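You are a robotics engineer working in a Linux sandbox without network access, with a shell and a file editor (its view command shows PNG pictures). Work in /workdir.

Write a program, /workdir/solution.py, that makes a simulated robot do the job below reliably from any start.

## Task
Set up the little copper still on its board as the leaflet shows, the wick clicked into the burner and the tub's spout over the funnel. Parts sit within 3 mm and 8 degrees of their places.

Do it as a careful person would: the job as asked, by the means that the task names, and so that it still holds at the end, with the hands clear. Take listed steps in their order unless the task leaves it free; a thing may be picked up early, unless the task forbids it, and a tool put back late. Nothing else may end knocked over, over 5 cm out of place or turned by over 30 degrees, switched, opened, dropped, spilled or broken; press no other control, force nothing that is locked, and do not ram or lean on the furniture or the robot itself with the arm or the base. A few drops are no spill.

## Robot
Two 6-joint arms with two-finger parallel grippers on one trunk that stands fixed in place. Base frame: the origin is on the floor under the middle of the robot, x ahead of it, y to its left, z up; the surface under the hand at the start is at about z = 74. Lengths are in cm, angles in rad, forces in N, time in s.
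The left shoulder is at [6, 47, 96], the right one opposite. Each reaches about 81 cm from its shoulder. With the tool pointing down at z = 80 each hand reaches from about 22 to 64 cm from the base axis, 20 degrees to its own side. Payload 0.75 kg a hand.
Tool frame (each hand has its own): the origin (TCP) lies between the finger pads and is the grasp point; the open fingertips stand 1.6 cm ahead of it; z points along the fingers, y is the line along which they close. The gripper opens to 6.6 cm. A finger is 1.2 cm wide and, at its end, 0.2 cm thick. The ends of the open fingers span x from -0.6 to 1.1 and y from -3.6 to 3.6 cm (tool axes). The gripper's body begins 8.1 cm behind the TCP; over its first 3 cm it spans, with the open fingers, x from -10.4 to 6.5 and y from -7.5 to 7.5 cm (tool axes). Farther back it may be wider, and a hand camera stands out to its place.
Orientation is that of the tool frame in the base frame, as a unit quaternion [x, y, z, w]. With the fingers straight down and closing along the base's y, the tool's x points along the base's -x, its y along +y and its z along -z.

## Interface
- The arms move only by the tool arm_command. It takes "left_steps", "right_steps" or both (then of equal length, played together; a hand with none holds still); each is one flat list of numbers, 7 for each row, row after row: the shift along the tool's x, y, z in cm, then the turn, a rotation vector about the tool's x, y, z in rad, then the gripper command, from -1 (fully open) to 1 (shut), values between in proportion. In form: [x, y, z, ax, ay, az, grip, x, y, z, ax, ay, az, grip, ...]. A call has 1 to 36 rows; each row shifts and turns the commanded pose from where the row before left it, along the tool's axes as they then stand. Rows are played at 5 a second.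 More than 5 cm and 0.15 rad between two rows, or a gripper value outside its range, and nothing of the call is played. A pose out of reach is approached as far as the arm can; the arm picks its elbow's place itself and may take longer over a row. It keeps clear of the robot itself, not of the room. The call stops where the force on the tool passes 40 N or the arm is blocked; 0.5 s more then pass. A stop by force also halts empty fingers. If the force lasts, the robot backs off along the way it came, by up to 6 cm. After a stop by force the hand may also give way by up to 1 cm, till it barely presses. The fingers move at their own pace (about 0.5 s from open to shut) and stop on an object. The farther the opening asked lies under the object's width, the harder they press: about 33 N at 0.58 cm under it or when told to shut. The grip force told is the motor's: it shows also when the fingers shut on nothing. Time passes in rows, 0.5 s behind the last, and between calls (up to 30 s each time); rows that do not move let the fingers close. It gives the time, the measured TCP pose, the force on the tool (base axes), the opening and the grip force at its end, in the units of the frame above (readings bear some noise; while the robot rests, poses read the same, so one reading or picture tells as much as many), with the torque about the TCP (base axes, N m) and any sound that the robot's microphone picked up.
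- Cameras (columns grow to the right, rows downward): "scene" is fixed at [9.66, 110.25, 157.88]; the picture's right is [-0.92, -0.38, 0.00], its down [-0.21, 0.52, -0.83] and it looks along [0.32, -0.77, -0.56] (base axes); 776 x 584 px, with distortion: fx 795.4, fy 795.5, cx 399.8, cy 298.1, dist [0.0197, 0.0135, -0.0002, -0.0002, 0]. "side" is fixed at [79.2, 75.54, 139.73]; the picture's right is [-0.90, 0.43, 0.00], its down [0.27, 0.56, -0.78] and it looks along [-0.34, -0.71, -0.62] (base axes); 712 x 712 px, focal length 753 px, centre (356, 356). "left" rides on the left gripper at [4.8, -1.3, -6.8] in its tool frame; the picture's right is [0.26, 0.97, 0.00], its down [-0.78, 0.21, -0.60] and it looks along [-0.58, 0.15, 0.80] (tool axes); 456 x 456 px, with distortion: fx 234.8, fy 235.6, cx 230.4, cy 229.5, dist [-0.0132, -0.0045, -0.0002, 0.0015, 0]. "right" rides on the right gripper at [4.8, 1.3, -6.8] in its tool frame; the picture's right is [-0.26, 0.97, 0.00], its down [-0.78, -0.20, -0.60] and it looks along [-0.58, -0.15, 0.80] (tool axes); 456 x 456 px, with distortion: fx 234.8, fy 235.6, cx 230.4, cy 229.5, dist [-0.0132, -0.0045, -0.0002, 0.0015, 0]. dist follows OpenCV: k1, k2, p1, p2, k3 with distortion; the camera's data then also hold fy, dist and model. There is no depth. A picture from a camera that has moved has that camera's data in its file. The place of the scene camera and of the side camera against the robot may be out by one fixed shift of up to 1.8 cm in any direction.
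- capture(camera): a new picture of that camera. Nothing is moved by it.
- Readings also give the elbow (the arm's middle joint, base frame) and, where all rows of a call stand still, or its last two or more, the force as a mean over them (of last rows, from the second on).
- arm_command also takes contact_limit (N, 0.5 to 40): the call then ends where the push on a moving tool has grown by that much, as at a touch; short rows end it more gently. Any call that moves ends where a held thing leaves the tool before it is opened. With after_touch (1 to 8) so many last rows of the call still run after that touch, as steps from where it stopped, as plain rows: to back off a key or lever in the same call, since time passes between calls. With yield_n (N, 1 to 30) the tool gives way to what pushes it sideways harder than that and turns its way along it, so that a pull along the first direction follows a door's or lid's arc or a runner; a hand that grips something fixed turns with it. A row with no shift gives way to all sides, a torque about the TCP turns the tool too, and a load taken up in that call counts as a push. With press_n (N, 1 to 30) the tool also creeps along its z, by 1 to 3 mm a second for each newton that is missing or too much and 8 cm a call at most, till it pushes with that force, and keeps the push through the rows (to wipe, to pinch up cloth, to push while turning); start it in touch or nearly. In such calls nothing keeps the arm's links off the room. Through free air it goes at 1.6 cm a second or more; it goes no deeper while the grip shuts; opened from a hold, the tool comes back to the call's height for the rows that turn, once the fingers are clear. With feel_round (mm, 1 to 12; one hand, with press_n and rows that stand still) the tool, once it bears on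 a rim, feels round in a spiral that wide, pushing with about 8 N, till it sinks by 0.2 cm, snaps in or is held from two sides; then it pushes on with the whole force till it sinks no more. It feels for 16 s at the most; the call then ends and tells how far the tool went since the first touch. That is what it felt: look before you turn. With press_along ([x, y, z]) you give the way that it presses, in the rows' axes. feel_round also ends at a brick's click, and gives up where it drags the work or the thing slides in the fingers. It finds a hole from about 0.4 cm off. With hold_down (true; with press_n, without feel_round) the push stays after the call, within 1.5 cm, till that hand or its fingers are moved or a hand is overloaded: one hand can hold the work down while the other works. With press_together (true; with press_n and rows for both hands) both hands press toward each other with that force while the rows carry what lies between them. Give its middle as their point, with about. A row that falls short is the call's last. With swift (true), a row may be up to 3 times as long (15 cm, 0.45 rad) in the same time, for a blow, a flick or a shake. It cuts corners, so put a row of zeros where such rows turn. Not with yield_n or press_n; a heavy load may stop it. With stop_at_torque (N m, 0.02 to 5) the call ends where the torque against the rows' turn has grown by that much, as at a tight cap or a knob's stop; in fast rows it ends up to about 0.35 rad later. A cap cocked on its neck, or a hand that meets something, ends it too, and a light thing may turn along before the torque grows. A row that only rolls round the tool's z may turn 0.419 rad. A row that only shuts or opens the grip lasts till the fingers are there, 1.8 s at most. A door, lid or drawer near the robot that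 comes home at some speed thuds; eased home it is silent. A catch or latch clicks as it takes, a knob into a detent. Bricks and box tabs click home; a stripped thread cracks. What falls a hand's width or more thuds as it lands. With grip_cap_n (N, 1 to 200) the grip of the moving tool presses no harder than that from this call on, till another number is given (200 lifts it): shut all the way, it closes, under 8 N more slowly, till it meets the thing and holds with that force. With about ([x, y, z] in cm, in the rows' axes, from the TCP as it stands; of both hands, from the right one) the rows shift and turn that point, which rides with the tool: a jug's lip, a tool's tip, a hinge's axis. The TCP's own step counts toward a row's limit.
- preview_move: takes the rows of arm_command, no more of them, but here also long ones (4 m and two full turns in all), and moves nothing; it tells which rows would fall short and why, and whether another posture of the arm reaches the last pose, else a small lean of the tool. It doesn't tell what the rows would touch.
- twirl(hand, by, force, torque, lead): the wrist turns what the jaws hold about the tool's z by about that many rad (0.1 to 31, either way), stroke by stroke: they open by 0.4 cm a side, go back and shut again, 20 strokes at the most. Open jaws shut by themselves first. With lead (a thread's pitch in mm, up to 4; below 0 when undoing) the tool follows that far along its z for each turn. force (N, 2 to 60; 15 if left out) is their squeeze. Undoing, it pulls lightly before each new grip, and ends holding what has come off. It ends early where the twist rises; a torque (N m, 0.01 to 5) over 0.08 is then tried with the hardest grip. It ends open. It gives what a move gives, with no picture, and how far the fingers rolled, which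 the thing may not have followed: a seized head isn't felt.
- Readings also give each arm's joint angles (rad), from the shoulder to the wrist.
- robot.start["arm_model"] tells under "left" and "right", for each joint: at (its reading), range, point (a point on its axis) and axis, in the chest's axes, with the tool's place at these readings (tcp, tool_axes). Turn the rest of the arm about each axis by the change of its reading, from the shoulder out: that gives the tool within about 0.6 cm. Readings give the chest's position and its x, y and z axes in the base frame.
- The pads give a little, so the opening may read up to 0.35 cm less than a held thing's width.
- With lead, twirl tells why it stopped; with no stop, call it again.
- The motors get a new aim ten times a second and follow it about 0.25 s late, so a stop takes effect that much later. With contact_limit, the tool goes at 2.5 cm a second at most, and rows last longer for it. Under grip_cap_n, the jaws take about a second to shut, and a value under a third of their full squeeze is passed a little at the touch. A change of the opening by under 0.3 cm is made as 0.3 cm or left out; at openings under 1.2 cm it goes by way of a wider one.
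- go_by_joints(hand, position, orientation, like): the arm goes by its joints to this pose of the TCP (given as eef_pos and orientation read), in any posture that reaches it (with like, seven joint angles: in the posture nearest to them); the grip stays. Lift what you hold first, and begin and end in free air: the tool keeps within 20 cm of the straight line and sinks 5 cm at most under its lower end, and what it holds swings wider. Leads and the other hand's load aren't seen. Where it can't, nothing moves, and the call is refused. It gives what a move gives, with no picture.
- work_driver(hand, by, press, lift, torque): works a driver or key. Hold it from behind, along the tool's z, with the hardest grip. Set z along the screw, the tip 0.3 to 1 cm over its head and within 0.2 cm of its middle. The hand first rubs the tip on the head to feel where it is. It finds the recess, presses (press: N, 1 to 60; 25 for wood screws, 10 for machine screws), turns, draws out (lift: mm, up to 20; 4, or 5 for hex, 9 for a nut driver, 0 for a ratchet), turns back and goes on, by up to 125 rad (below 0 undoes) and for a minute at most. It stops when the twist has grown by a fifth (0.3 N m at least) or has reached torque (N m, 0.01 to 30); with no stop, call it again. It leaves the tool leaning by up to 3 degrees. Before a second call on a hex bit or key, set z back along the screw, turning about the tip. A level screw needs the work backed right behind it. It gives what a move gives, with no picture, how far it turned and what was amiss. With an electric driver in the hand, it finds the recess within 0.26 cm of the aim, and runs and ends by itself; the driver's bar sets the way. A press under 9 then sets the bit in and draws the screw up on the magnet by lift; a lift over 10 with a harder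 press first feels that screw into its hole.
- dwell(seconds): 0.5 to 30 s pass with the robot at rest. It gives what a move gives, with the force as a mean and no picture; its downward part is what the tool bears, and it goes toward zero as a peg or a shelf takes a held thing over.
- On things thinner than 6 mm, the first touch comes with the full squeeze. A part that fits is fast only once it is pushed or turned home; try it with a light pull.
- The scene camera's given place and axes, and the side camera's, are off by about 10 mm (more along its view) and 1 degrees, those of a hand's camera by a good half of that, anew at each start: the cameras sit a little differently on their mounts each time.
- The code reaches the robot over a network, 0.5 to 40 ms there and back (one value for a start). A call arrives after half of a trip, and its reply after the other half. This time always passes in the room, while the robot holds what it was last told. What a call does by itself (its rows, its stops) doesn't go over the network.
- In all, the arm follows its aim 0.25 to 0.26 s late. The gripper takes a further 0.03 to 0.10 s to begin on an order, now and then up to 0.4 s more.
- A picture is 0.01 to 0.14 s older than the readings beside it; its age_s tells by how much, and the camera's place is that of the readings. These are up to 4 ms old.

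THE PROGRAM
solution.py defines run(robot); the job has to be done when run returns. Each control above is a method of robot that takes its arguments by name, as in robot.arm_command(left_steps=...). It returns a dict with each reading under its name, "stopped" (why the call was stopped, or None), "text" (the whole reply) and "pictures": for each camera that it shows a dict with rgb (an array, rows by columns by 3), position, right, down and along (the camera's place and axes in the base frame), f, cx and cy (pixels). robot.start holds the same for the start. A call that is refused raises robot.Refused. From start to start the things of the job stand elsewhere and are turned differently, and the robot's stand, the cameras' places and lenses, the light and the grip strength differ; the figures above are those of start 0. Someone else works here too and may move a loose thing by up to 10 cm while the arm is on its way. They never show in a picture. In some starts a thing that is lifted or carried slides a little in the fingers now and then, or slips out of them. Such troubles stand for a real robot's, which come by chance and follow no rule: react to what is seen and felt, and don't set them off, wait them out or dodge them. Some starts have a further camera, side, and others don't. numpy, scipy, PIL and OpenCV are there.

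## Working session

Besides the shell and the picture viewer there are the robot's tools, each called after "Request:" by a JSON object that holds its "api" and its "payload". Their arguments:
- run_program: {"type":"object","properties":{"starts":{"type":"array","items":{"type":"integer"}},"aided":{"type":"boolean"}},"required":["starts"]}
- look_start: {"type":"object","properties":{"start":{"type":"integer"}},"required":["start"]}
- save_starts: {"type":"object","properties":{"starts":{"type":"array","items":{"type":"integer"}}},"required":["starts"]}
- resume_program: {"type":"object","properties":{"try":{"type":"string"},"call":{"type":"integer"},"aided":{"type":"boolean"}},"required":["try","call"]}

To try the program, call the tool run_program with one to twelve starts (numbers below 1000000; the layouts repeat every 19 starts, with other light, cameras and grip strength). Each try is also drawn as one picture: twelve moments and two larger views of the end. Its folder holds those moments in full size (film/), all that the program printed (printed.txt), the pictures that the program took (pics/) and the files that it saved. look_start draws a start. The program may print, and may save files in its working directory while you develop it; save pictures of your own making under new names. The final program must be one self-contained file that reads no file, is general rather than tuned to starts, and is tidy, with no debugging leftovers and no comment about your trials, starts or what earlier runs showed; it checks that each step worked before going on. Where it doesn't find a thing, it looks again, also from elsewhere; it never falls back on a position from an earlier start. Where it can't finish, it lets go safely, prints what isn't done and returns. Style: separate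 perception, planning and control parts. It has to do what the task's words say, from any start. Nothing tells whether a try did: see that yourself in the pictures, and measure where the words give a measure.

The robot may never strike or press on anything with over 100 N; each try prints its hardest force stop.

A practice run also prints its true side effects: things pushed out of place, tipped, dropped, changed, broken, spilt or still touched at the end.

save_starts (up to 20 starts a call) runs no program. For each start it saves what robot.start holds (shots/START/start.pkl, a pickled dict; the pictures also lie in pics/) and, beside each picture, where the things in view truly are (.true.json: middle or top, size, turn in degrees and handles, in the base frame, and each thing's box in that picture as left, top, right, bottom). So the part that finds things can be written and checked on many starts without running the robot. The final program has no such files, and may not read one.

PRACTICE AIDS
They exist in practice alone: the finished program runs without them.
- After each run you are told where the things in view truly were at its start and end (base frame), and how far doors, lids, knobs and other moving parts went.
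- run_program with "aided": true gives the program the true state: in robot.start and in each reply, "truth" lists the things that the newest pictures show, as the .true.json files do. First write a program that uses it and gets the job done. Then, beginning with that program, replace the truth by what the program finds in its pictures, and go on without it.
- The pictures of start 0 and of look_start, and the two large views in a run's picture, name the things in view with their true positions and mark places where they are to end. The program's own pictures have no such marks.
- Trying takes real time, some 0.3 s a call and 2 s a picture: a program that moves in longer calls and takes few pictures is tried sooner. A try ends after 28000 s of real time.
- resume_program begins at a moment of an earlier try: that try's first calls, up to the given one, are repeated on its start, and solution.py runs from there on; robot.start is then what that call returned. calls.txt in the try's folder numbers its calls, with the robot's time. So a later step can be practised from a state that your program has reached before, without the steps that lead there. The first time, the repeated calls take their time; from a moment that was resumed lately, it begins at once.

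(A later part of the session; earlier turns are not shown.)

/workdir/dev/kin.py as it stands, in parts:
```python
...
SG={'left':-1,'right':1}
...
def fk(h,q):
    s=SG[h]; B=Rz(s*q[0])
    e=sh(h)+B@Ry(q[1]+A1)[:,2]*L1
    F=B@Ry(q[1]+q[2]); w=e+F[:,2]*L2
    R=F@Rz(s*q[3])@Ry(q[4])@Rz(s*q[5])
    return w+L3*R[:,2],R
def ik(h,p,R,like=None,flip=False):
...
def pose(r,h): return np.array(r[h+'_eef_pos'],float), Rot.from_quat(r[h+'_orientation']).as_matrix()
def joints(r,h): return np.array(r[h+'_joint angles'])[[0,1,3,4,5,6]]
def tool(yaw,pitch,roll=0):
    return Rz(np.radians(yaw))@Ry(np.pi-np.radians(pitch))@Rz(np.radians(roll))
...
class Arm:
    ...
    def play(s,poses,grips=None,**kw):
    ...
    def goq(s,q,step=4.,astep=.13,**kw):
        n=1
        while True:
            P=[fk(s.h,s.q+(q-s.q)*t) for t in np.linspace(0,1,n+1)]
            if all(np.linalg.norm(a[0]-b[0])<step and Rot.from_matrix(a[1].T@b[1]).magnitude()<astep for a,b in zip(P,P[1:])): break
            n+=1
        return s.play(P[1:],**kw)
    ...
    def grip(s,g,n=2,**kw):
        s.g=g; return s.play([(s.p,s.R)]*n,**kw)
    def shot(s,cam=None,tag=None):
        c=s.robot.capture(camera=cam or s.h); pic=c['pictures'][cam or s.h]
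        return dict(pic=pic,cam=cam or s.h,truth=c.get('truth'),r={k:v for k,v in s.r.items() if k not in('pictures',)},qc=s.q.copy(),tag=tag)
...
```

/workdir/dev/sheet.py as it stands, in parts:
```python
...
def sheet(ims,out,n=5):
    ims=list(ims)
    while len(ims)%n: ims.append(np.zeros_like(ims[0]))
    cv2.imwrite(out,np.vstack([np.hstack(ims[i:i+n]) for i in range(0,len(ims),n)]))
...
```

View /workdir/v/b.png

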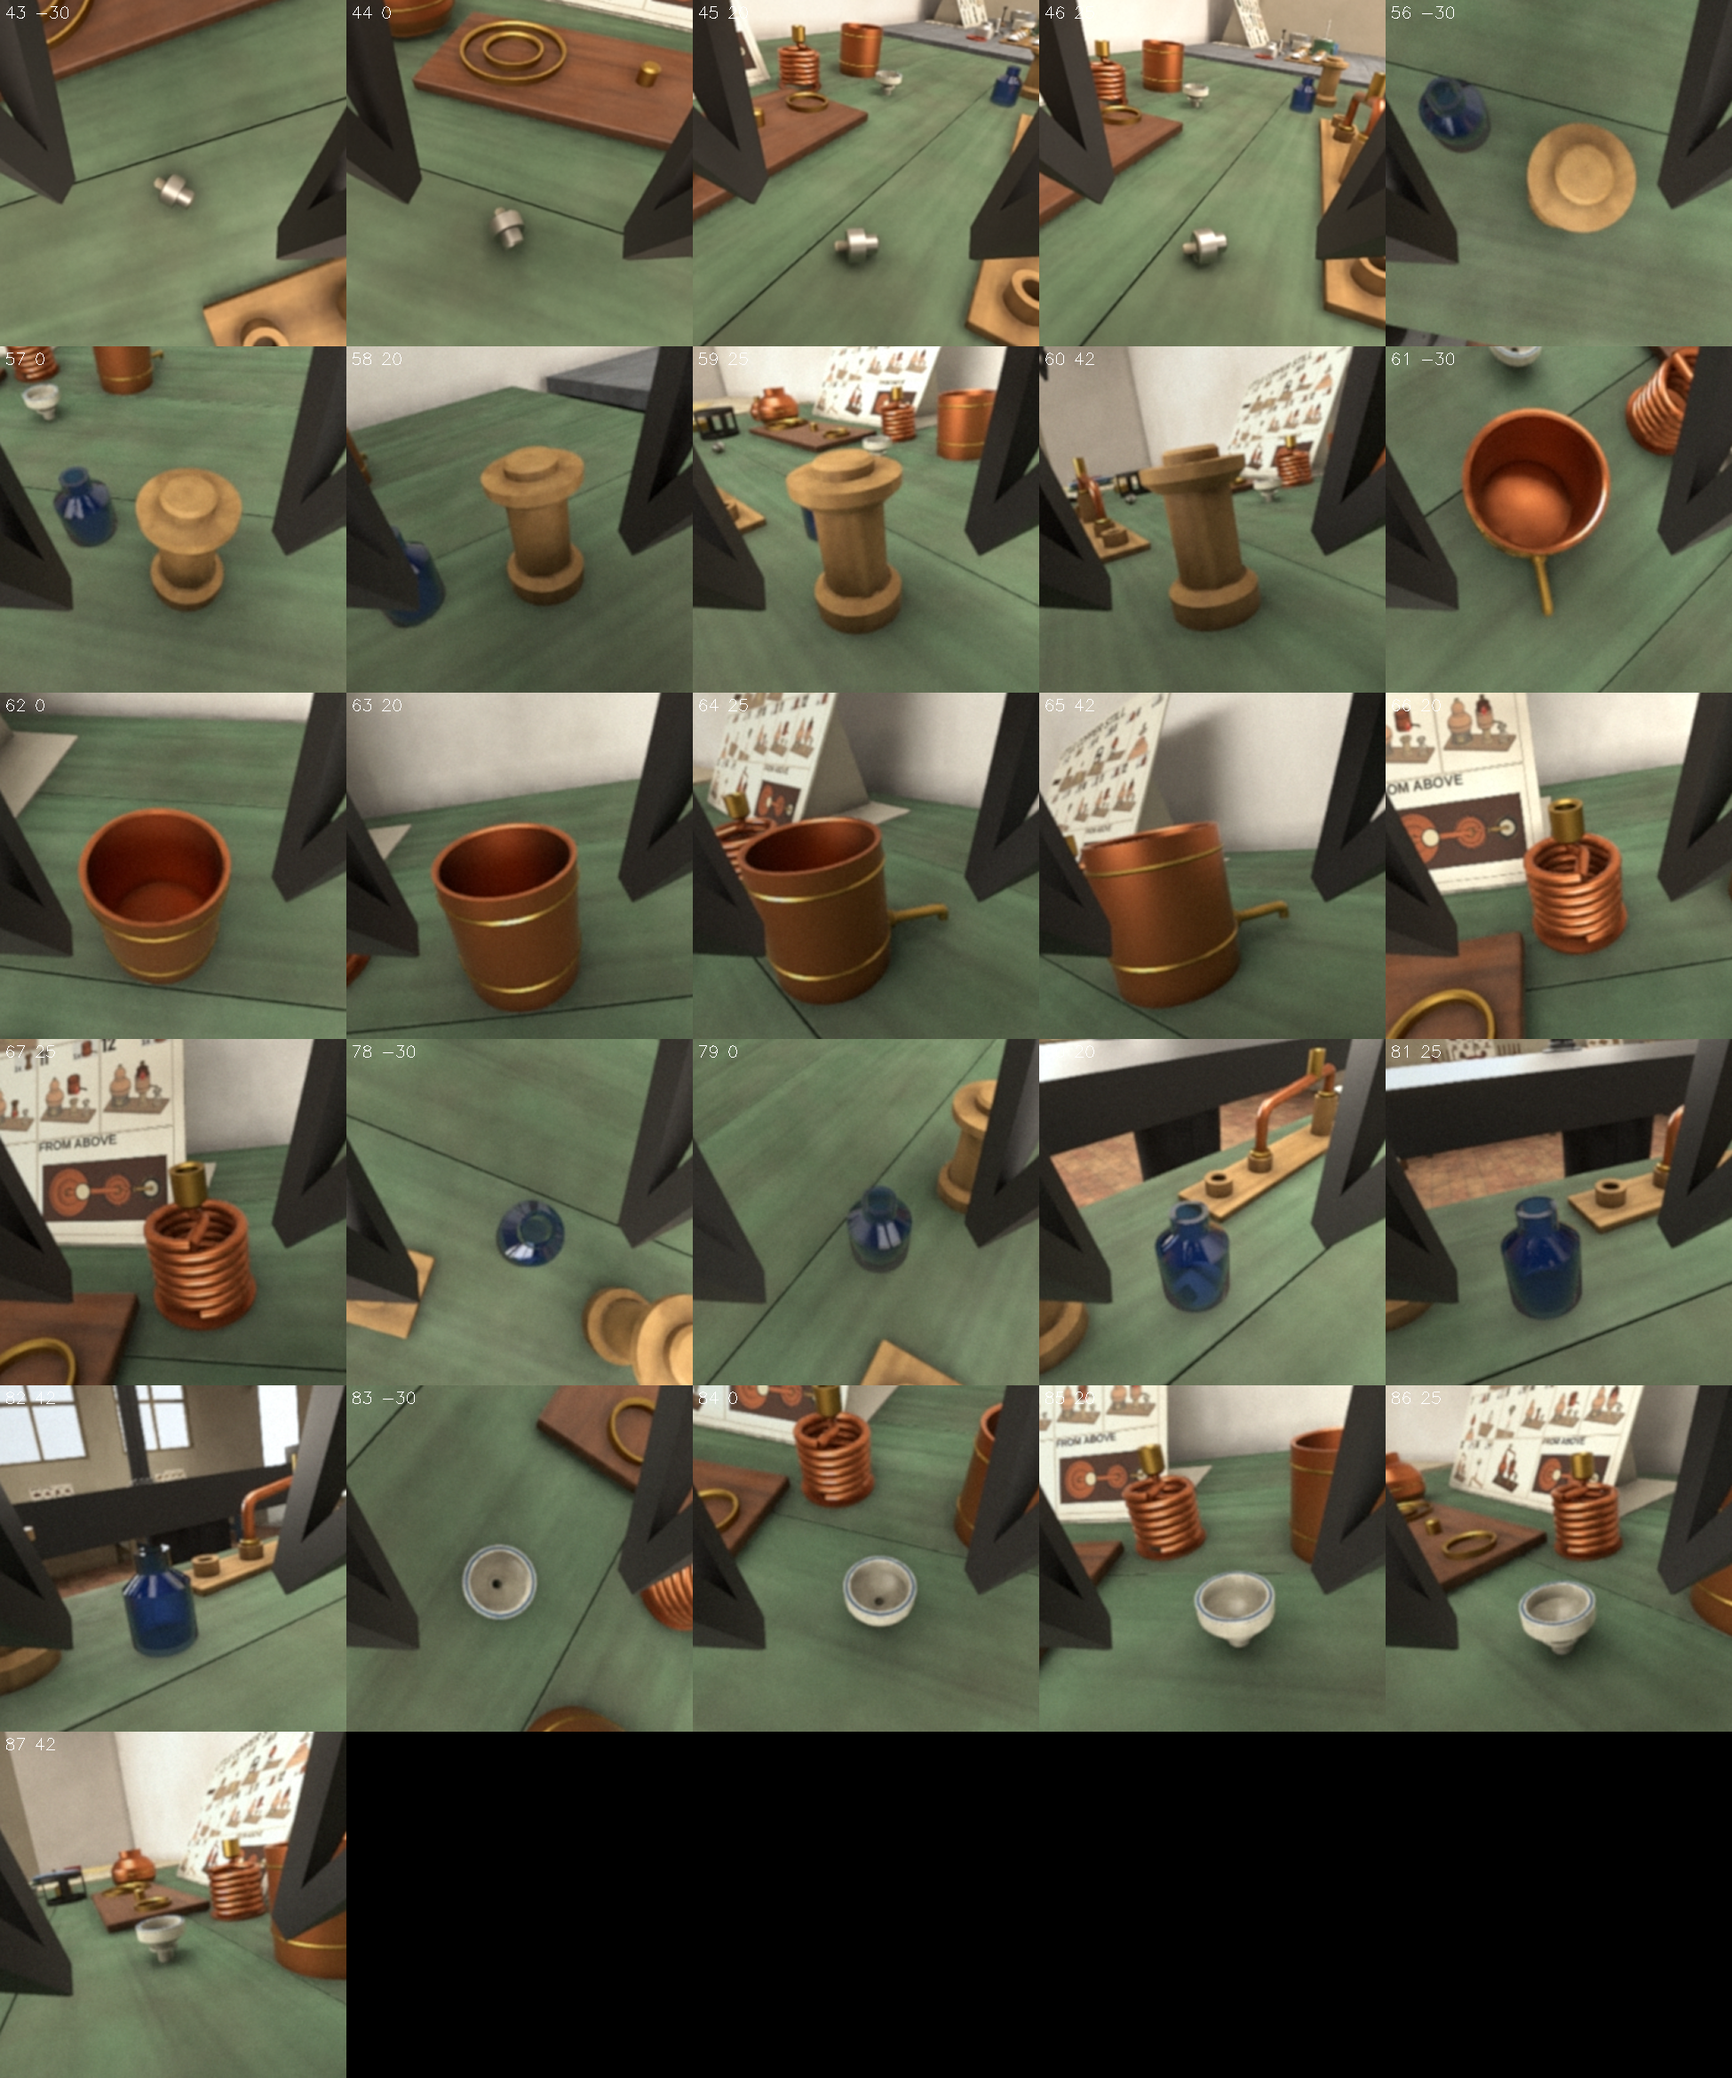

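View /workdir/v/a.png

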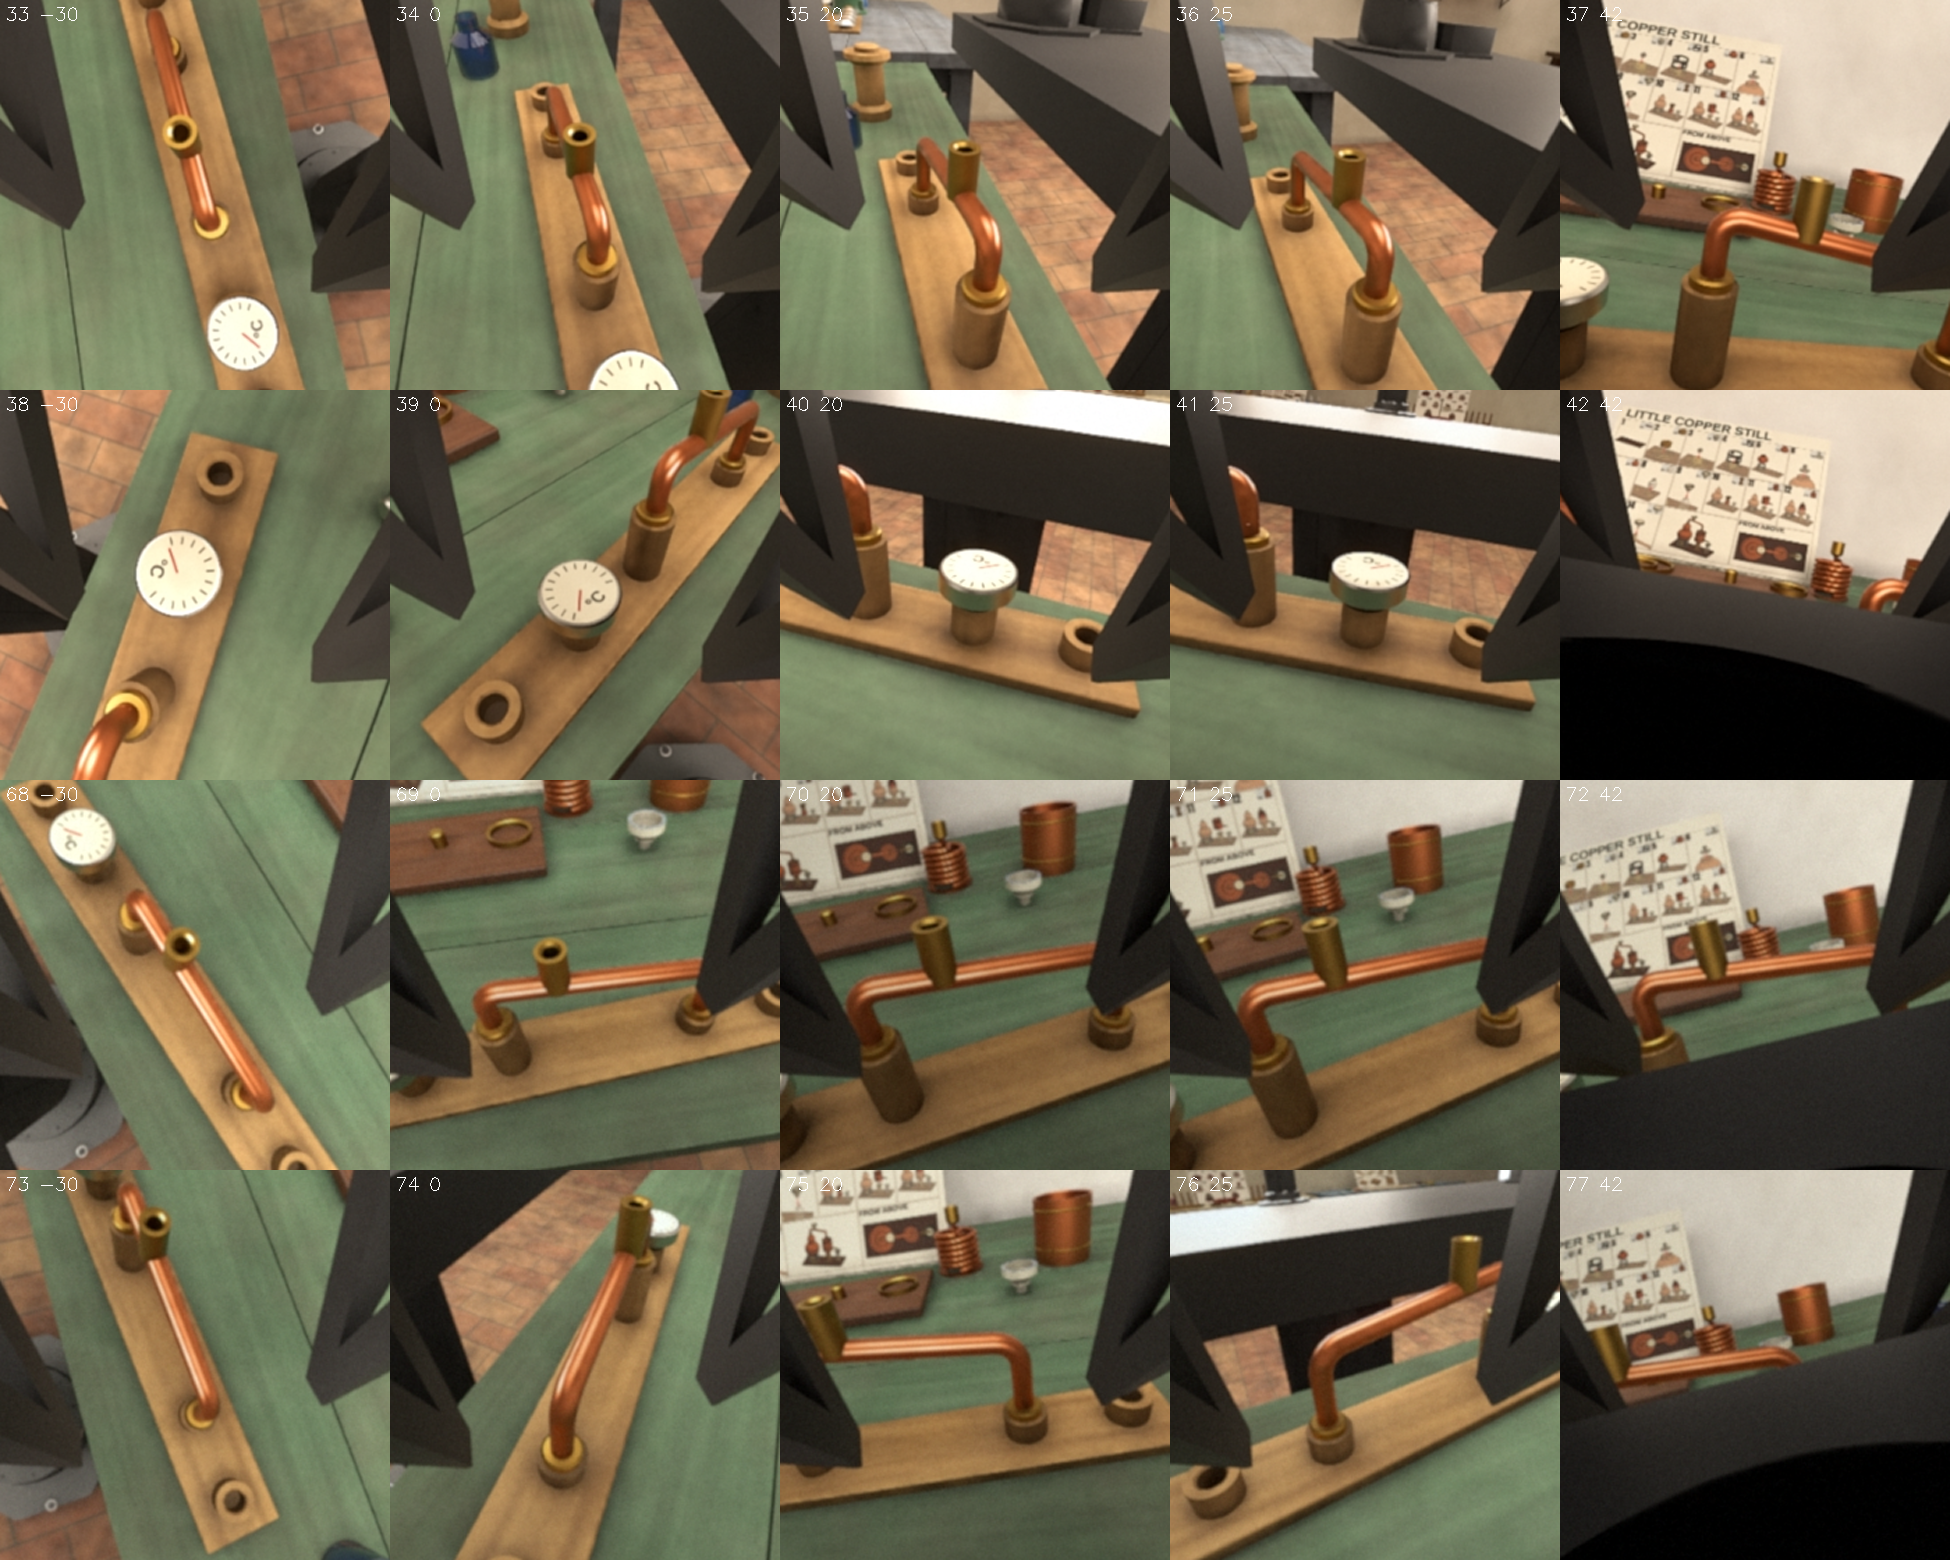

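```bash
cd /workdir
ls -l --time-style=full-iso runs/005_start10/solution.py runs/005_start10/shots.pkl runs/005_start10/film.png; python3 -c "import matplotlib; print(matplotlib.__version__)"; pip list 2>/dev/null | head -40; which gcc g++ cc; python3 - <<'E'
import sys; sys.path.insert(0,'/workdir/dev')
from kin import *
L=pickle.load(open('/workdir/runs/005_start10/log.pkl','rb'))
np.set_printoptions(precision=1,suppress=True,linewidth=160)
for h in L:
    Q=np.array([l['q'] for l in L[h]]); M=np.array([joints(l['r'],h) for l in L[h]])
    E=(M-Q)[1:]*1000; D=np.diff(Q,axis=0)*1000
    print(h,len(Q))
    for j in range(6):
        up=D[:,j]>60; dn=D[:,j]<-60
        print(j,'up',np.percentile(E[up,j],[0,10,50,90,100]),'down',np.percentile(E[dn,j],[0,10,50,90,100]))
E
```

```text
-rw-r--r-- 1 agent agent  1401664 1970-01-01 00:00:00.000000000 +0000 runs/005_start10/film.png
-rw-r--r-- 1 agent agent 58658032 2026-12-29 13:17:56.111604226 +0000 runs/005_start10/shots.pkl
-rw-r--r-- 1 agent agent     1938 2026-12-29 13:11:58.455222523 +0000 runs/005_start10/solution.py
left 162
0 up [-12.4  -8.5  -5.5  -2.7  -0.2] down [-3.5  0.5  3.7  5.6 11.8]
1 up [-142.1  -79.8  -13.1    2.4   21.6] down [-29.2 -11.7  28.6  38.9  56.3]
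2 up [-167.8  -53.1  -16.4   -8.     1.2] down [-93.4 -64.5   4.1  11.1  18.6]
3 up [-167.7  -28.1    1.9   12.7   40. ] down [-39.2  -4.4   9.   50.5 110.3]
4 up [-21.2  -8.2  -0.1 104.6 144. ] down [  1.9   5.9  14.   98.1 121.4]
5 up [-163.9  -41.9  -11.3    1.1   61.8] down [-106.1  -10.     3.2   24.8  184. ]
right 129
0 up [-6.6 -4.9 -3.8 -0.4  0.2] down [-5.5 -1.5  2.9  6.1  9. ]
1 up [-125.6  -55.6  -18.8   -4.9    4. ] down [-30.4  -5.   23.1  36.8  61.1]
2 up [-121.8  -41.1  -11.9   -4.5   -1. ] down [-58.4 -32.5  -7.7  14.   36. ]
3 up [-429.9  -27.    -5.7    6.3   22.8] down [-18.9 -10.2   3.9  23.4  71.7]
4 up [-20.6 -10.    7.4  50.8 106. ] down [-3.   6.3 16.2 56.8 78.2]
5 up [-153.6  -31.4   -6.3   12.9   33. ] down [-89.3  -9.5   6.5  41.5 430.1]Traceback (most recent call last):
  File "<string>", line 1, in <module>
    import matplotlib; print(matplotlib.__version__)
    ^^^^^^^^^^^^^^^^^
ModuleNotFoundError: No module named 'matplotlib'
which: no gcc in (/usr/local/sbin:/usr/local/bin:/usr/sbin:/usr/bin:/sbin:/bin)
which: no g++ in (/usr/local/sbin:/usr/local/bin:/usr/sbin:/usr/bin:/sbin:/bin)
which: no cc in (/usr/local/sbin:/usr/local/bin:/usr/sbin:/usr/bin:/sbin:/bin)
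```

```bash
cd /workdir; python3 - <<'E'
import sys; sys.path.insert(0,'/workdir/dev')
from kin import *
L=pickle.load(open('/workdir/runs/005_start10/log.pkl','rb'))
np.set_printoptions(precision=1,suppress=True,linewidth=160)
h='left'
base=None
for i,l in enumerate(L[h][:150]):
    p,R=pose(l['r'],h)
    extra=[x for x in l['r']['text'].split('\n') if not x.startswith(('time_s','left_','right_','chest','left joints','right joints'))]
    if i<14 or extra or i%6==0: print(i,l['p'],p-l['p'],np.degrees(Rot.from_matrix(R@l['R'].T).as_rotvec()),((joints(l['r'],h)-l['q'])*1000).round().astype(int),extra)
E
```

```text
0 [37.4 18.7 97.6] [ 0.  0. -0.] [-0.  -0.1 -0. ] [ 0  1 -1 -1  1  0] []
1 [ 28.  42. 104.] [ 0.1 -0.2 -0. ] [-0.5  0.2  0.1] [-4  5 -4 11  1 -2] []
2 [ 28.  42. 104.] [ 0.  -0.  -0.1] [-0.5  0.2  0.1] [-9  2  0 11  1 -7] []
3 [ 28.  42. 104.] [-0.1  0.  -0.1] [-0.5  0.4  0.1] [-9  2  3 11  1 -7] []
4 [47.5 16.6 92. ] [ 0.1 -0.1  0.4] [-0.5  0.   0.3] [ -3   4 -25   3  14  -5] []
5 [47.5 16.6 82.1] [ 0.3 -0.3  0.6] [-0.5 -0.4  0.1] [ -1   6 -37   0  18  -7] []
6 [47.5 16.6 92. ] [ 0.1 -0.1 -1.3] [0.8 1.2 0.3] [ -1  58 -67  -2  33 -10] []
7 [44.3 17.6 92. ] [-0.  -0.2 -1.3] [ 1.3  1.3 -0.6] [  5  38 -17  -5   9  -4] []
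8 [44.3 17.6 81.7] [ 0.3 -0.4  1. ] [-0.5 -0.7 -0.2] [  1 -10 -19   0  16  -2] []
9 [44.3 17.6 92. ] [-0.2  0.2 -1.8] [ 1.4  1.6 -0.1] [-1 33  8  0 -3 -2] []
10 [43.4 22.2 92. ] [ 0.  -0.1 -0.8] [ 0.7  1.1 -0.1] [  3  25 -11  -5  10   8] []
11 [43.4 22.2 80.9] [ 0.3 -0.3  1. ] [-0.5 -0.9 -0.1] [  3 -18  -9 -10   8  11] []
12 [43.4 22.2 92. ] [-0.5  0.1 -1.4] [ 0.6  1.5 -0. ] [ 3 19 19  6 -8 -1] []
13 [39.6 13.7 92. ] [-0.1  0.2  0.4] [-0.3 -0.1  0.1] [ -3 -15   8   3   0  -4] []
18 [48.5  5.2 92. ] [ 0.2 -0.  -1.3] [0.8 0.8 0. ] [ -3  47 -50   0  18 -14] []
24 [46.2 12.5 92. ] [-0.4  0.  -2. ] [ 1.   1.8 -0.3] [ 2 34 10  4 -4 -5] []
30 [40.8 48.7 92. ] [-0.2 -0.4 -1.5] [-0.8  2.  -0. ] [ 4 37  7 13 -7 -2] []
36 [42.2 55.2 92. ] [-0.2 -0.4 -1.4] [-1.5  1.7 -0.1] [ 1 33 10 14 -5 -9] []
42 [30.9 39.8 92. ] [-0.1  0.4 -0.4] [ 0.6  0.4 -0.1] [-8  4 13 -8 -8  1] []
48 [36.8 34.  92. ] [-0.2 -0.  -0.8] [0.1 1.5 0.2] [-1 24 -1  9  1 -4] []
54 [35.3 29.2 92. ] [-0.2  0.3 -0.8] [1.  0.9 0.1] [ 0 17  9 -3 -2  2] []
60 [55.  35.8 92. ] [ 0.3 -0.1 -1.7] [-0.2  1.8 -0. ] [ -5  56 -48   7  15 -13] []
66 [51.4 41.6 92. ] [-0.2 -0.4 -1.6] [-0.9  2.1  0. ] [ 4 37  2 16 -1 -5] []
72 [55.6 26.2 92. ] [ 0.  -0.  -2.4] [1.3 1.7 0. ] [  0  54 -12   0  -1   0] []
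78 [30.2 50.7 92. ] [-0.2 -0.5 -0.8] [-1.3  1.1 -0.4] [  4  25  10  21 -10 -14] []
84 [31.  47.4 92. ] [-0.2 -0.1 -0.9] [-0.2  0.9 -0. ] [ -1  24  14   2 -21   6] []
90 [57.  47.8 92. ] [ 0.1 -0.3 -1.2] [-0.6  1.5 -0.2] [  2  44 -43  10  23 -11] []
96 [52.8 51.1 92. ] [-0.3 -0.3 -1.9] [-1.4  2.2 -0.3] [ -3  39   4  22   2 -19] []
102 [53.4 52.2 92. ] [-0.3 -0.6 -2. ] [-1.6  2.  -0.1] [  6  38  14  23  -4 -14] []
108 [29.9  3.6 92. ] [ 0.1  0.4 -1.9] [2.1 0.8 0.2] [-2 35  7 -7 -2  0] []
114 [31.   4.1 92. ] [-0.   0.2 -1.8] [ 1.8  1.  -0.2] [ 0 38 -2 -7 -1 -1] []
120 [30.   6.8 92. ] [-0.1  0.4 -1.4] [ 1.6  1.  -0.2] [-2 24  8 -4  1 -1] []
126 [34.9  9.1 92. ] [-0.1  0.2 -1.9] [ 1.4  1.5 -0.1] [-3 37  7  1 -6 -7] []
131 [21.3  7.4 78.6] [ 0.4 -0.4  4.1] [-0.5 -0.6  0.1] [  -6  -99  -12   74   48 -120] ["left hand out of reach, approached as far as the arm can: row 4 (row 4: the arm would meet the robot's body; short by 3.3 cm and 0.0 rad)"]
132 [21.3  7.4 92. ] [0.3 0.1 2.2] [ 2.1 -0.5  0.1] [ -6 -27 -48  40  72 -96] []
138 [34.7 14.3 92. ] [0.1 0.1 2. ] [1.5 1.2 0.1] [ -4   0 -71  -2 105  -3] []
144 [35.5 21.8 92. ] [-0.1 -0.   2.3] [ 0.6  1.5 -0.1] [  1 -28 -60 -39 106  62] []
```

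```bash
cd /workdir; cat > solution.py <<'E'
import sys; sys.path.insert(0,'/workdir/dev')
from kin import *
def run(robot):
    A={h:Arm(robot,h) for h in SG}; shots=[]
    a=A['left']; b=A['right']
    b.goq(ik('right',np.array([28,-42,104.]),tool(0,10)))
    a.goq(ik('left',np.array([50,10,92.]),tool(-30,35)))
    q0=a.q.copy(); stairs=[]
    u=np.array([1,2,1.5,1.5,1.5,1.5])*.001
    for k in list(range(0,22))+list(range(22,-22,-1))+list(range(-22,0)):
        r=a.play([fk('left',q0+u*k*1.5)]); stairs.append((a.q.copy(),r))
    for k in range(3):
        r=robot.dwell(seconds=2); stairs.append((a.q.copy(),r))
    pickle.dump(stairs,open('stairs.pkl','wb'))
    # fingers against the wall / leaflet
    for x in (a,b):
        x.goq(ik(x.h,np.array([45,-30*SG[x.h],108.]),tool(0,75)))
        for g in (-1,-.7,-.4,0,.3,.6,.8,1):
            x.grip(g,3); shots.append(x.shot(tag=('finger',g)))
        x.grip(-1,3)
    # left gripper from the right camera
    b.goq(ik('right',np.array([44,-14,108.]),tool(80,55)))
    for yaw in (0,-45,-90,-135,-170):
        a.goq(ik('left',np.array([38,12,100.]),tool(yaw,0)))
        b.r=a.r; shots.append(b.shot(tag=('hand',yaw)))
    pickle.dump(shots,open('shots.pkl','wb'))
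    for z in (78,82,86,90):
        print(z,robot.preview_move(left_steps=list(a.R.T@(np.array([10,12,z])-a.p))+[0,0,0,-1])['text'])
E
```

```text
(no output)
```

Request:
{"api": "run_program", "payload": {"starts": [0], "aided": true}}

```text
start 0: the program ran to its end; ended at 121 s after 144 calls; force stops 0; side effects: none; picture: runs/006_start0/film.png
truly, at the start (base frame, cm): still board middle [53.0, 5.0, 75.5], turned -90.0 degrees; spirit burner middle [42.5, 47.9, 75.3], turned 29.0 degrees; iron trivet middle [45.8, 27.8, 77.1], turned -105.0 degrees; copper boiler middle [61.6, 29.0, 78.4], turned -88.0 degrees; mash sieve middle [66.6, 11.0, 75.6], turned -98.0 degrees; copper helmet middle [51.6, 43.9, 77.3], turned -105.0 degrees; oak pillar middle [64.6, -38.1, 78.3], turned 83.0 degrees; cooling tub middle [61.6, -27.6, 77.9], turned -1.0 degrees; copper coil middle [65.1, -7.6, 78.2], turned 12.0 degrees; swan neck pipe middle [35.2, -1.8, 79.5], turned -88.0 degrees; dial thermometer middle [39.6, 15.7, 75.7], turned 118.0 degrees; blue flask middle [62.5, -17.8, 76.8], turned 169.0 degrees; small funnel middle [44.1, -20.7, 75.5], turned 142.0 degrees; wick plug middle [34.2, 31.1, 75.0], turned 54.0 degrees; pipe holder middle [35.1, 1.2, 76.5], turned -88.0 degrees
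truly, at the end (base frame, cm): still board middle [53.0, 5.0, 75.5], turned -90.0 degrees; spirit burner middle [42.5, 47.9, 75.3], turned 29.0 degrees; iron trivet middle [45.8, 27.8, 77.1], turned -105.0 degrees; copper boiler middle [61.6, 29.0, 78.4], turned -88.0 degrees; mash sieve middle [66.6, 11.0, 75.6], turned -98.0 degrees; copper helmet middle [51.6, 43.9, 77.3], turned -105.0 degrees; oak pillar middle [64.6, -38.1, 78.3], turned 83.0 degrees; cooling tub middle [61.6, -27.6, 77.9], turned -1.0 degrees; copper coil middle [65.1, -7.6, 78.2], turned 12.0 degrees; swan neck pipe middle [35.2, -1.8, 79.5], turned -88.0 degrees; dial thermometer middle [39.6, 15.7, 75.7], turned 118.0 degrees; blue flask middle [62.5, -17.8, 76.8], turned 169.0 degrees; small funnel middle [44.1, -20.7, 75.5], turned 142.0 degrees; wick plug middle [34.2, 31.1, 75.0], turned 54.0 degrees; pipe holder middle [35.1, 1.2, 76.5], turned -88.0 degrees
78 left hand would fall short: row 1 (row 1: the arm would meet the robot's body; short by 10.6 cm and 0.0 rad; no clear posture reaches the last pose from here)
82 left hand would fall short: row 1 (row 1: the arm would meet the robot's body; short by 5.3 cm and 0.0 rad; no clear posture reaches the last pose from here)
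86 every row is in reach
90 every row is in reach
```

```bash
cd /workdir; cat > dev/plot.py <<'E'
import cv2,numpy as np
COL=[(200,0,0),(0,0,220),(0,150,0),(0,140,220),(160,0,160),(120,120,0)]
def plot(series,w=400,h=300,title='',line=True):
    im=np.full((h,w,3),255,np.uint8)
    X=np.concatenate([s[0] for s in series]);Y=np.concatenate([s[1] for s in series])
    x0,x1,y0,y1=X.min(),X.max()+1e-9,Y.min(),Y.max()+1e-9
    for k,(x,y) in enumerate(series):
        P=np.c_[45+(np.array(x)-x0)/(x1-x0)*(w-55),h-20-(np.array(y)-y0)/(y1-y0)*(h-40)].astype(np.int32)
        if line: cv2.polylines(im,[P],False,COL[k%6],1)
        for p in P: cv2.circle(im,tuple(int(v) for v in p),2,COL[k%6],-1)
    for t,p in ((f'{x0:.3g}',(40,h-4)),(f'{x1:.3g}',(w-45,h-4)),(f'{y0:.3g}',(0,h-20)),(f'{y1:.3g}',(0,25)),(title,(60,12))): cv2.putText(im,t,p,0,.42,(0,0,0))
    return im
E
python3 - <<'E'
import sys; sys.path.insert(0,'/workdir/dev')
from kin import *; from plot import *; from sheet import sheet
S=pickle.load(open('/workdir/runs/006_start0/stairs.pkl','rb'))
Q=np.array([s[0] for s in S]); M=np.array([joints(s[1],'left') for s in S])
sheet([plot([((Q[:,j]-Q[0,j])*1000,(M[:,j]-Q[0,j])*1000)],title=f'joint {j}') for j in range(6)],'/workdir/v/a.png',3)
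np.set_printoptions(precision=2,suppress=True,linewidth=160)
D=np.array([pose(s[1],'left')[0]-fk('left',m)[0] for s,m in zip(S,M)]); print(D.mean(0),D.std(0))
for s in S[-4:]: print(s[1]['left_eef_pos'],s[1]['left_joint angles'],s[1]['left_contact_force'])
S=pickle.load(open('/workdir/runs/006_start0/shots.pkl','rb'))
print([(s['tag'],s['r'][s['cam']+'_gripper_width']) for s in S[:8]])
sheet([cv2.convertScaleAbs(S[i]['pic']['rgb'][::-1,::-1,::-1].copy(),alpha=1.8) for i in (0,3,7,8,16,17,18,20)],'/workdir/v/b.png',4)
E
```

```text
[0.   0.   0.01] [0.03 0.03 0.04]
[50.26, 10.03, 93.24] [0.74, 0.443, 0.0, 1.511, -0.234, 0.579, 0.377] [2.7, -1.2, 4.3]
[50.17, 10.01, 93.04] [0.742, 0.445, 0.0, 1.513, -0.236, 0.578, 0.379] [1.4, -1.1, 2.8]
[50.15, 10.01, 92.98] [0.742, 0.445, 0.0, 1.515, -0.236, 0.578, 0.379] [0.3, -0.5, 3.1]
[50.12, 10.02, 92.91] [0.742, 0.447, 0.0, 1.515, -0.236, 0.576, 0.379] [0.1, 0.9, 2.1]
[(('finger', -1), 6.59), (('finger', -0.7), 5.6), (('finger', -0.4), 4.61), (('finger', 0), 3.3), (('finger', 0.3), 2.3), (('finger', 0.6), 1.3), (('finger', 0.8), 0.61), (('finger', 1), 0.0)]
```

View /workdir/v/a.png

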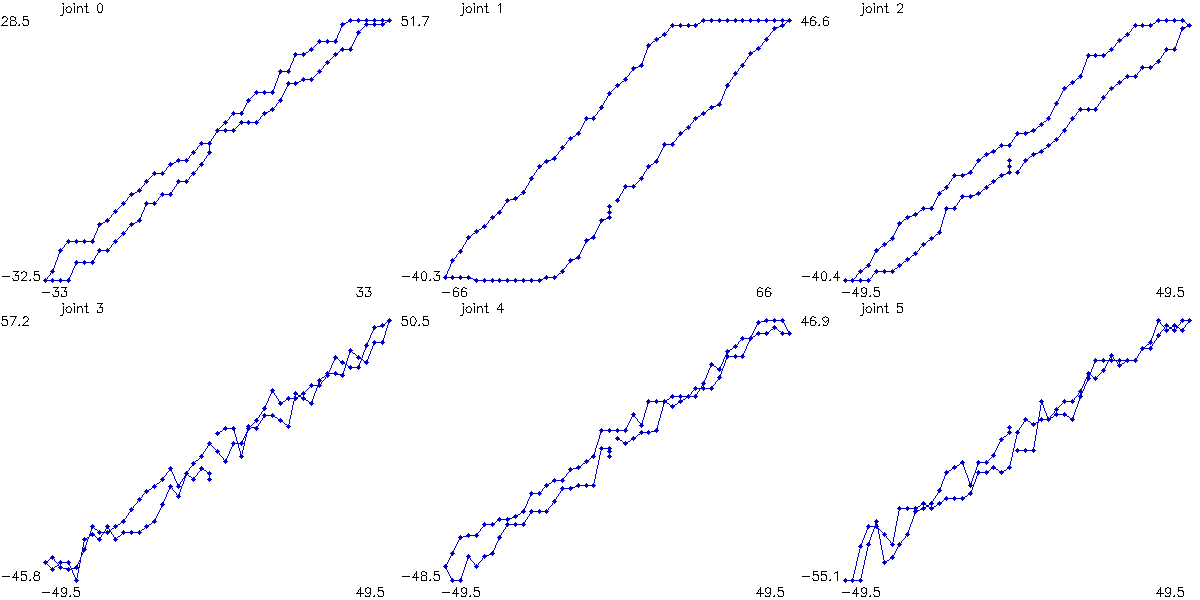

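View /workdir/v/b.png

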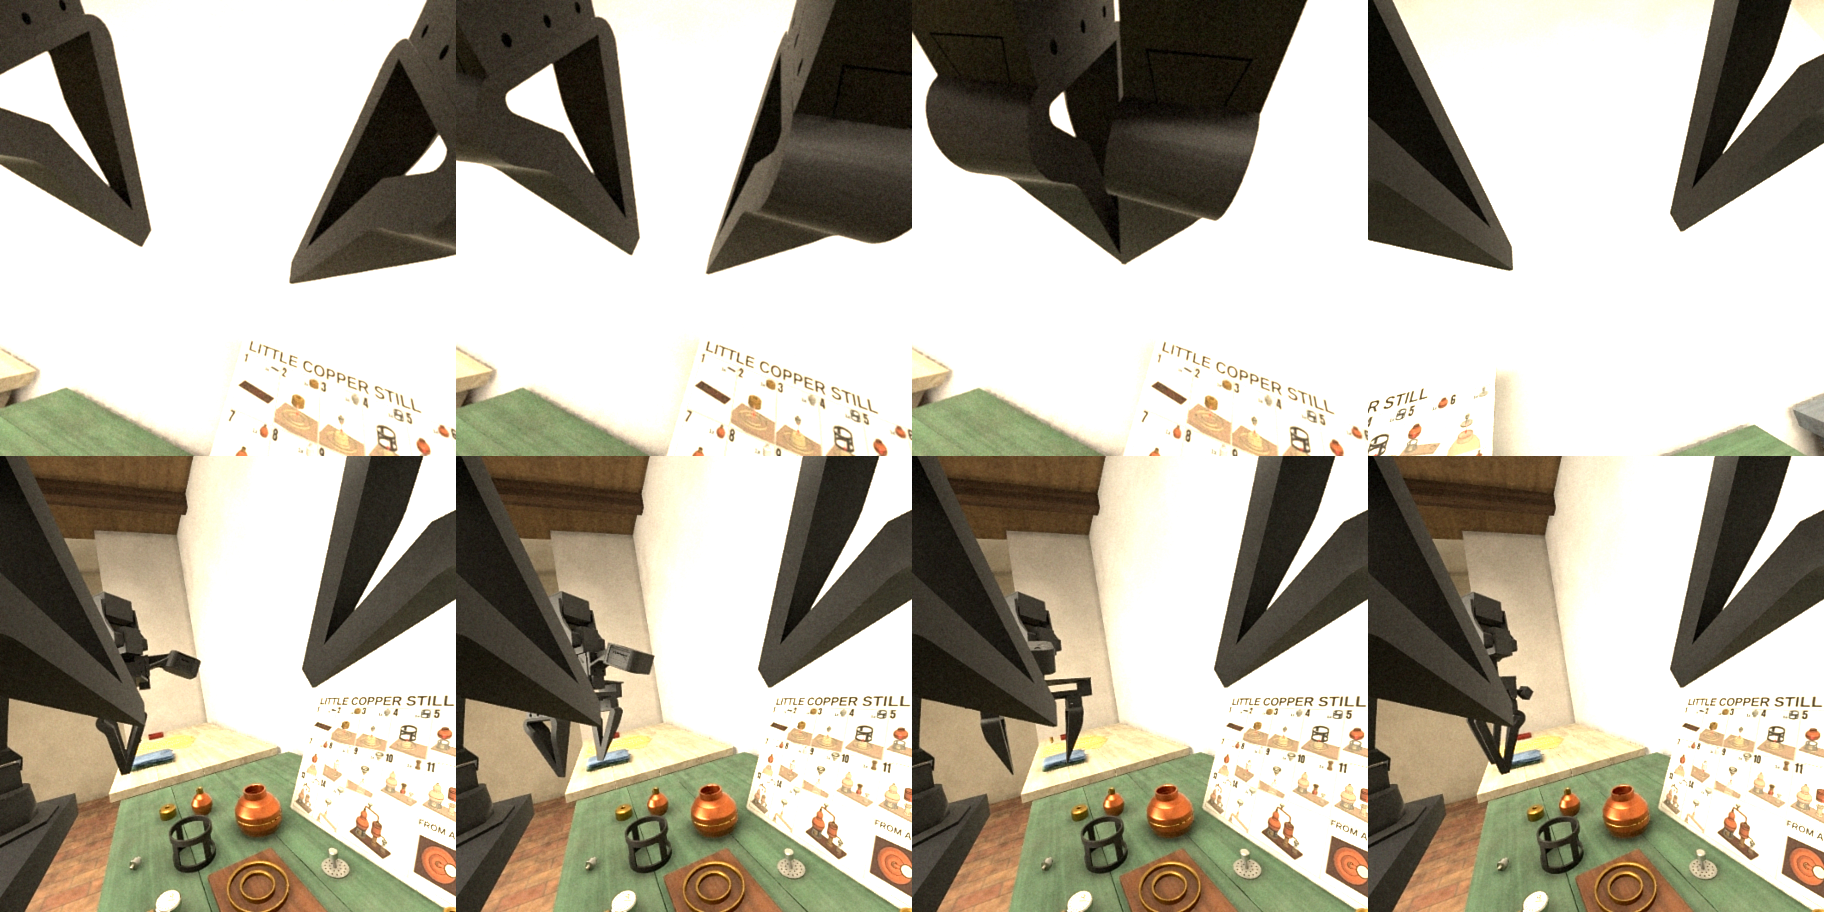

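```bash
cd /workdir; cat > solution.py <<'E'
import sys; sys.path.insert(0,'/workdir/dev')
from kin import *
def run(robot):
    A={h:Arm(robot,h) for h in SG}; shots=[]
    a=A['left']; b=A['right']
    b.goq(ik('right',np.array([28,-42,104.]),tool(0,10)))
    a.goq(ik('left',np.array([50,10,92.]),tool(-30,35)))
    q0=a.q.copy(); st=[]
    def rec(tag,r): st.append((tag,a.q.copy(),r))
    for k in range(10): rec('zero',a.play([fk('left',q0)]))
    for k in range(4):
        rec('A',a.play([fk('left',q0+.04)])); rec('B',a.play([fk('left',q0)]))
    for k in range(4):
        rec('A3',a.play([fk('left',q0+.04)]*4)); rec('B3',a.play([fk('left',q0)]*4))
    for k in range(30): rec('roll',a.play([fk('left',q0+np.array([0,0,0,0,0,.002*k]))]))
    for k in range(30): rec('waist',a.play([fk('left',q0+np.array([.001*k,0,0,0,0,.06]))]))
    for k in range(6): rec('dwell',robot.dwell(seconds=5))
    pickle.dump(st,open('stairs.pkl','wb'))
E
```

```text
(no output)
```

Request:
{"api": "run_program", "payload": {"starts": [0]}}

```text
start 0: the program crashed; ended at 11 s after 13 calls; force stops 0; side effects: none; picture: runs/007_start0/film.png
truly, at the start (base frame, cm): still board middle [53.0, 5.0, 75.5], turned -90.0 degrees; spirit burner middle [42.5, 47.9, 75.3], turned 29.0 degrees; iron trivet middle [45.8, 27.8, 77.1], turned -105.0 degrees; copper boiler middle [61.6, 29.0, 78.4], turned -88.0 degrees; mash sieve middle [66.6, 11.0, 75.6], turned -98.0 degrees; copper helmet middle [51.6, 43.9, 77.3], turned -105.0 degrees; oak pillar middle [64.6, -38.1, 78.3], turned 83.0 degrees; cooling tub middle [61.6, -27.6, 77.9], turned -1.0 degrees; copper coil middle [65.1, -7.6, 78.2], turned 12.0 degrees; swan neck pipe middle [35.2, -1.8, 79.5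], turned -88.0 degrees; dial thermometer middle [39.6, 15.7, 75.7], turned 118.0 degrees; blue flask middle [62.5, -17.8, 76.8], turned 169.0 degrees; small funnel middle [44.1, -20.7, 75.5], turned 142.0 degrees; wick plug middle [34.2, 31.1, 75.0], turned 54.0 degrees; pipe holder middle [35.1, 1.2, 76.5], turned -88.0 degrees
truly, at the end (base frame, cm): still board middle [53.0, 5.0, 75.5], turned -90.0 degrees; spirit burner middle [42.5, 47.9, 75.3], turned 29.0 degrees; iron trivet middle [45.8, 27.8, 77.1], turned -105.0 degrees; copper boiler middle [61.6, 29.0, 78.4], turned -88.0 degrees; mash sieve middle [66.6, 11.0, 75.6], turned -98.0 degrees; copper helmet middle [51.6, 43.9, 77.3], turned -105.0 degrees; oak pillar middle [64.6, -38.1, 78.3], turned 83.0 degrees; cooling tub middle [61.6, -27.6, 77.9], turned -1.0 degrees; copper coil middle [65.1, -7.6, 78.2], turned 12.0 degrees; swan neck pipe middle [35.2, -1.8, 79.5], turned -88.0 degrees; dial thermometer middle [39.6, 15.7, 75.7], turned 118.0 degrees; blue flask middle [62.5, -17.8, 76.8], turned 169.0 degrees; small funnel middle [44.1, -20.7, 75.5], turned 142.0 degrees; wick plug middle [34.2, 31.1, 75.0], turned 54.0 degrees; pipe holder middle [35.1, 1.2, 76.5], turned -88.0 degrees; leaflet middle [81.9, 10.2, 87.3], turned -87.0 degrees
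Traceback (most recent call last):
  File "solution.py", line 12, in run
    rec('A',a.play([fk('left',q0+.04)])); rec('B',a.play([fk('left',q0)]))
            ~~~~~~^^^^^^^^^^^^^^^^^^^^^
  File "/workdir/dev/kin.py", line 46, in play
    s.r=s.robot.arm_command(**{s.h+'_steps':flat(rows)},**kw)
        ~~~~~~~~~~~~~~~~~~~^^^^^^^^^^^^^^^^^^^^^^^^^^^^^^^^^^
Refused: row 1 steps farther than a row can; nothing moved
```

```bash
cd /workdir; python3 - <<'E'
import sys; sys.path.insert(0,'/workdir/dev')
from kin import *
S=pickle.load(open('/workdir/runs/007_start0/stairs.pkl','rb'))
np.set_printoptions(precision=1,suppress=True,linewidth=160)
for i,(t,q,r) in enumerate(S):
    if t in('roll','waist') and i%2: continue
    p,R=pose(r,'left'); P,RR=fk('left',q)
    print(t,r['time_s'],((joints(r,'left')-q)*1000).round().astype(int),(p-P)*10,r['left_contact_force'])
E
```

```text
Traceback (most recent call last):
  File "<stdin>", line 3, in <module>
FileNotFoundError: [Errno 2] No such file or directory: '/workdir/runs/007_start0/stairs.pkl'
```

```bash
cd /workdir; sed -i 's/q0+.04/q0+np.array([.03,.05,-.03,.04,.04,.04])/g' solution.py
```

```text
(no output)
```

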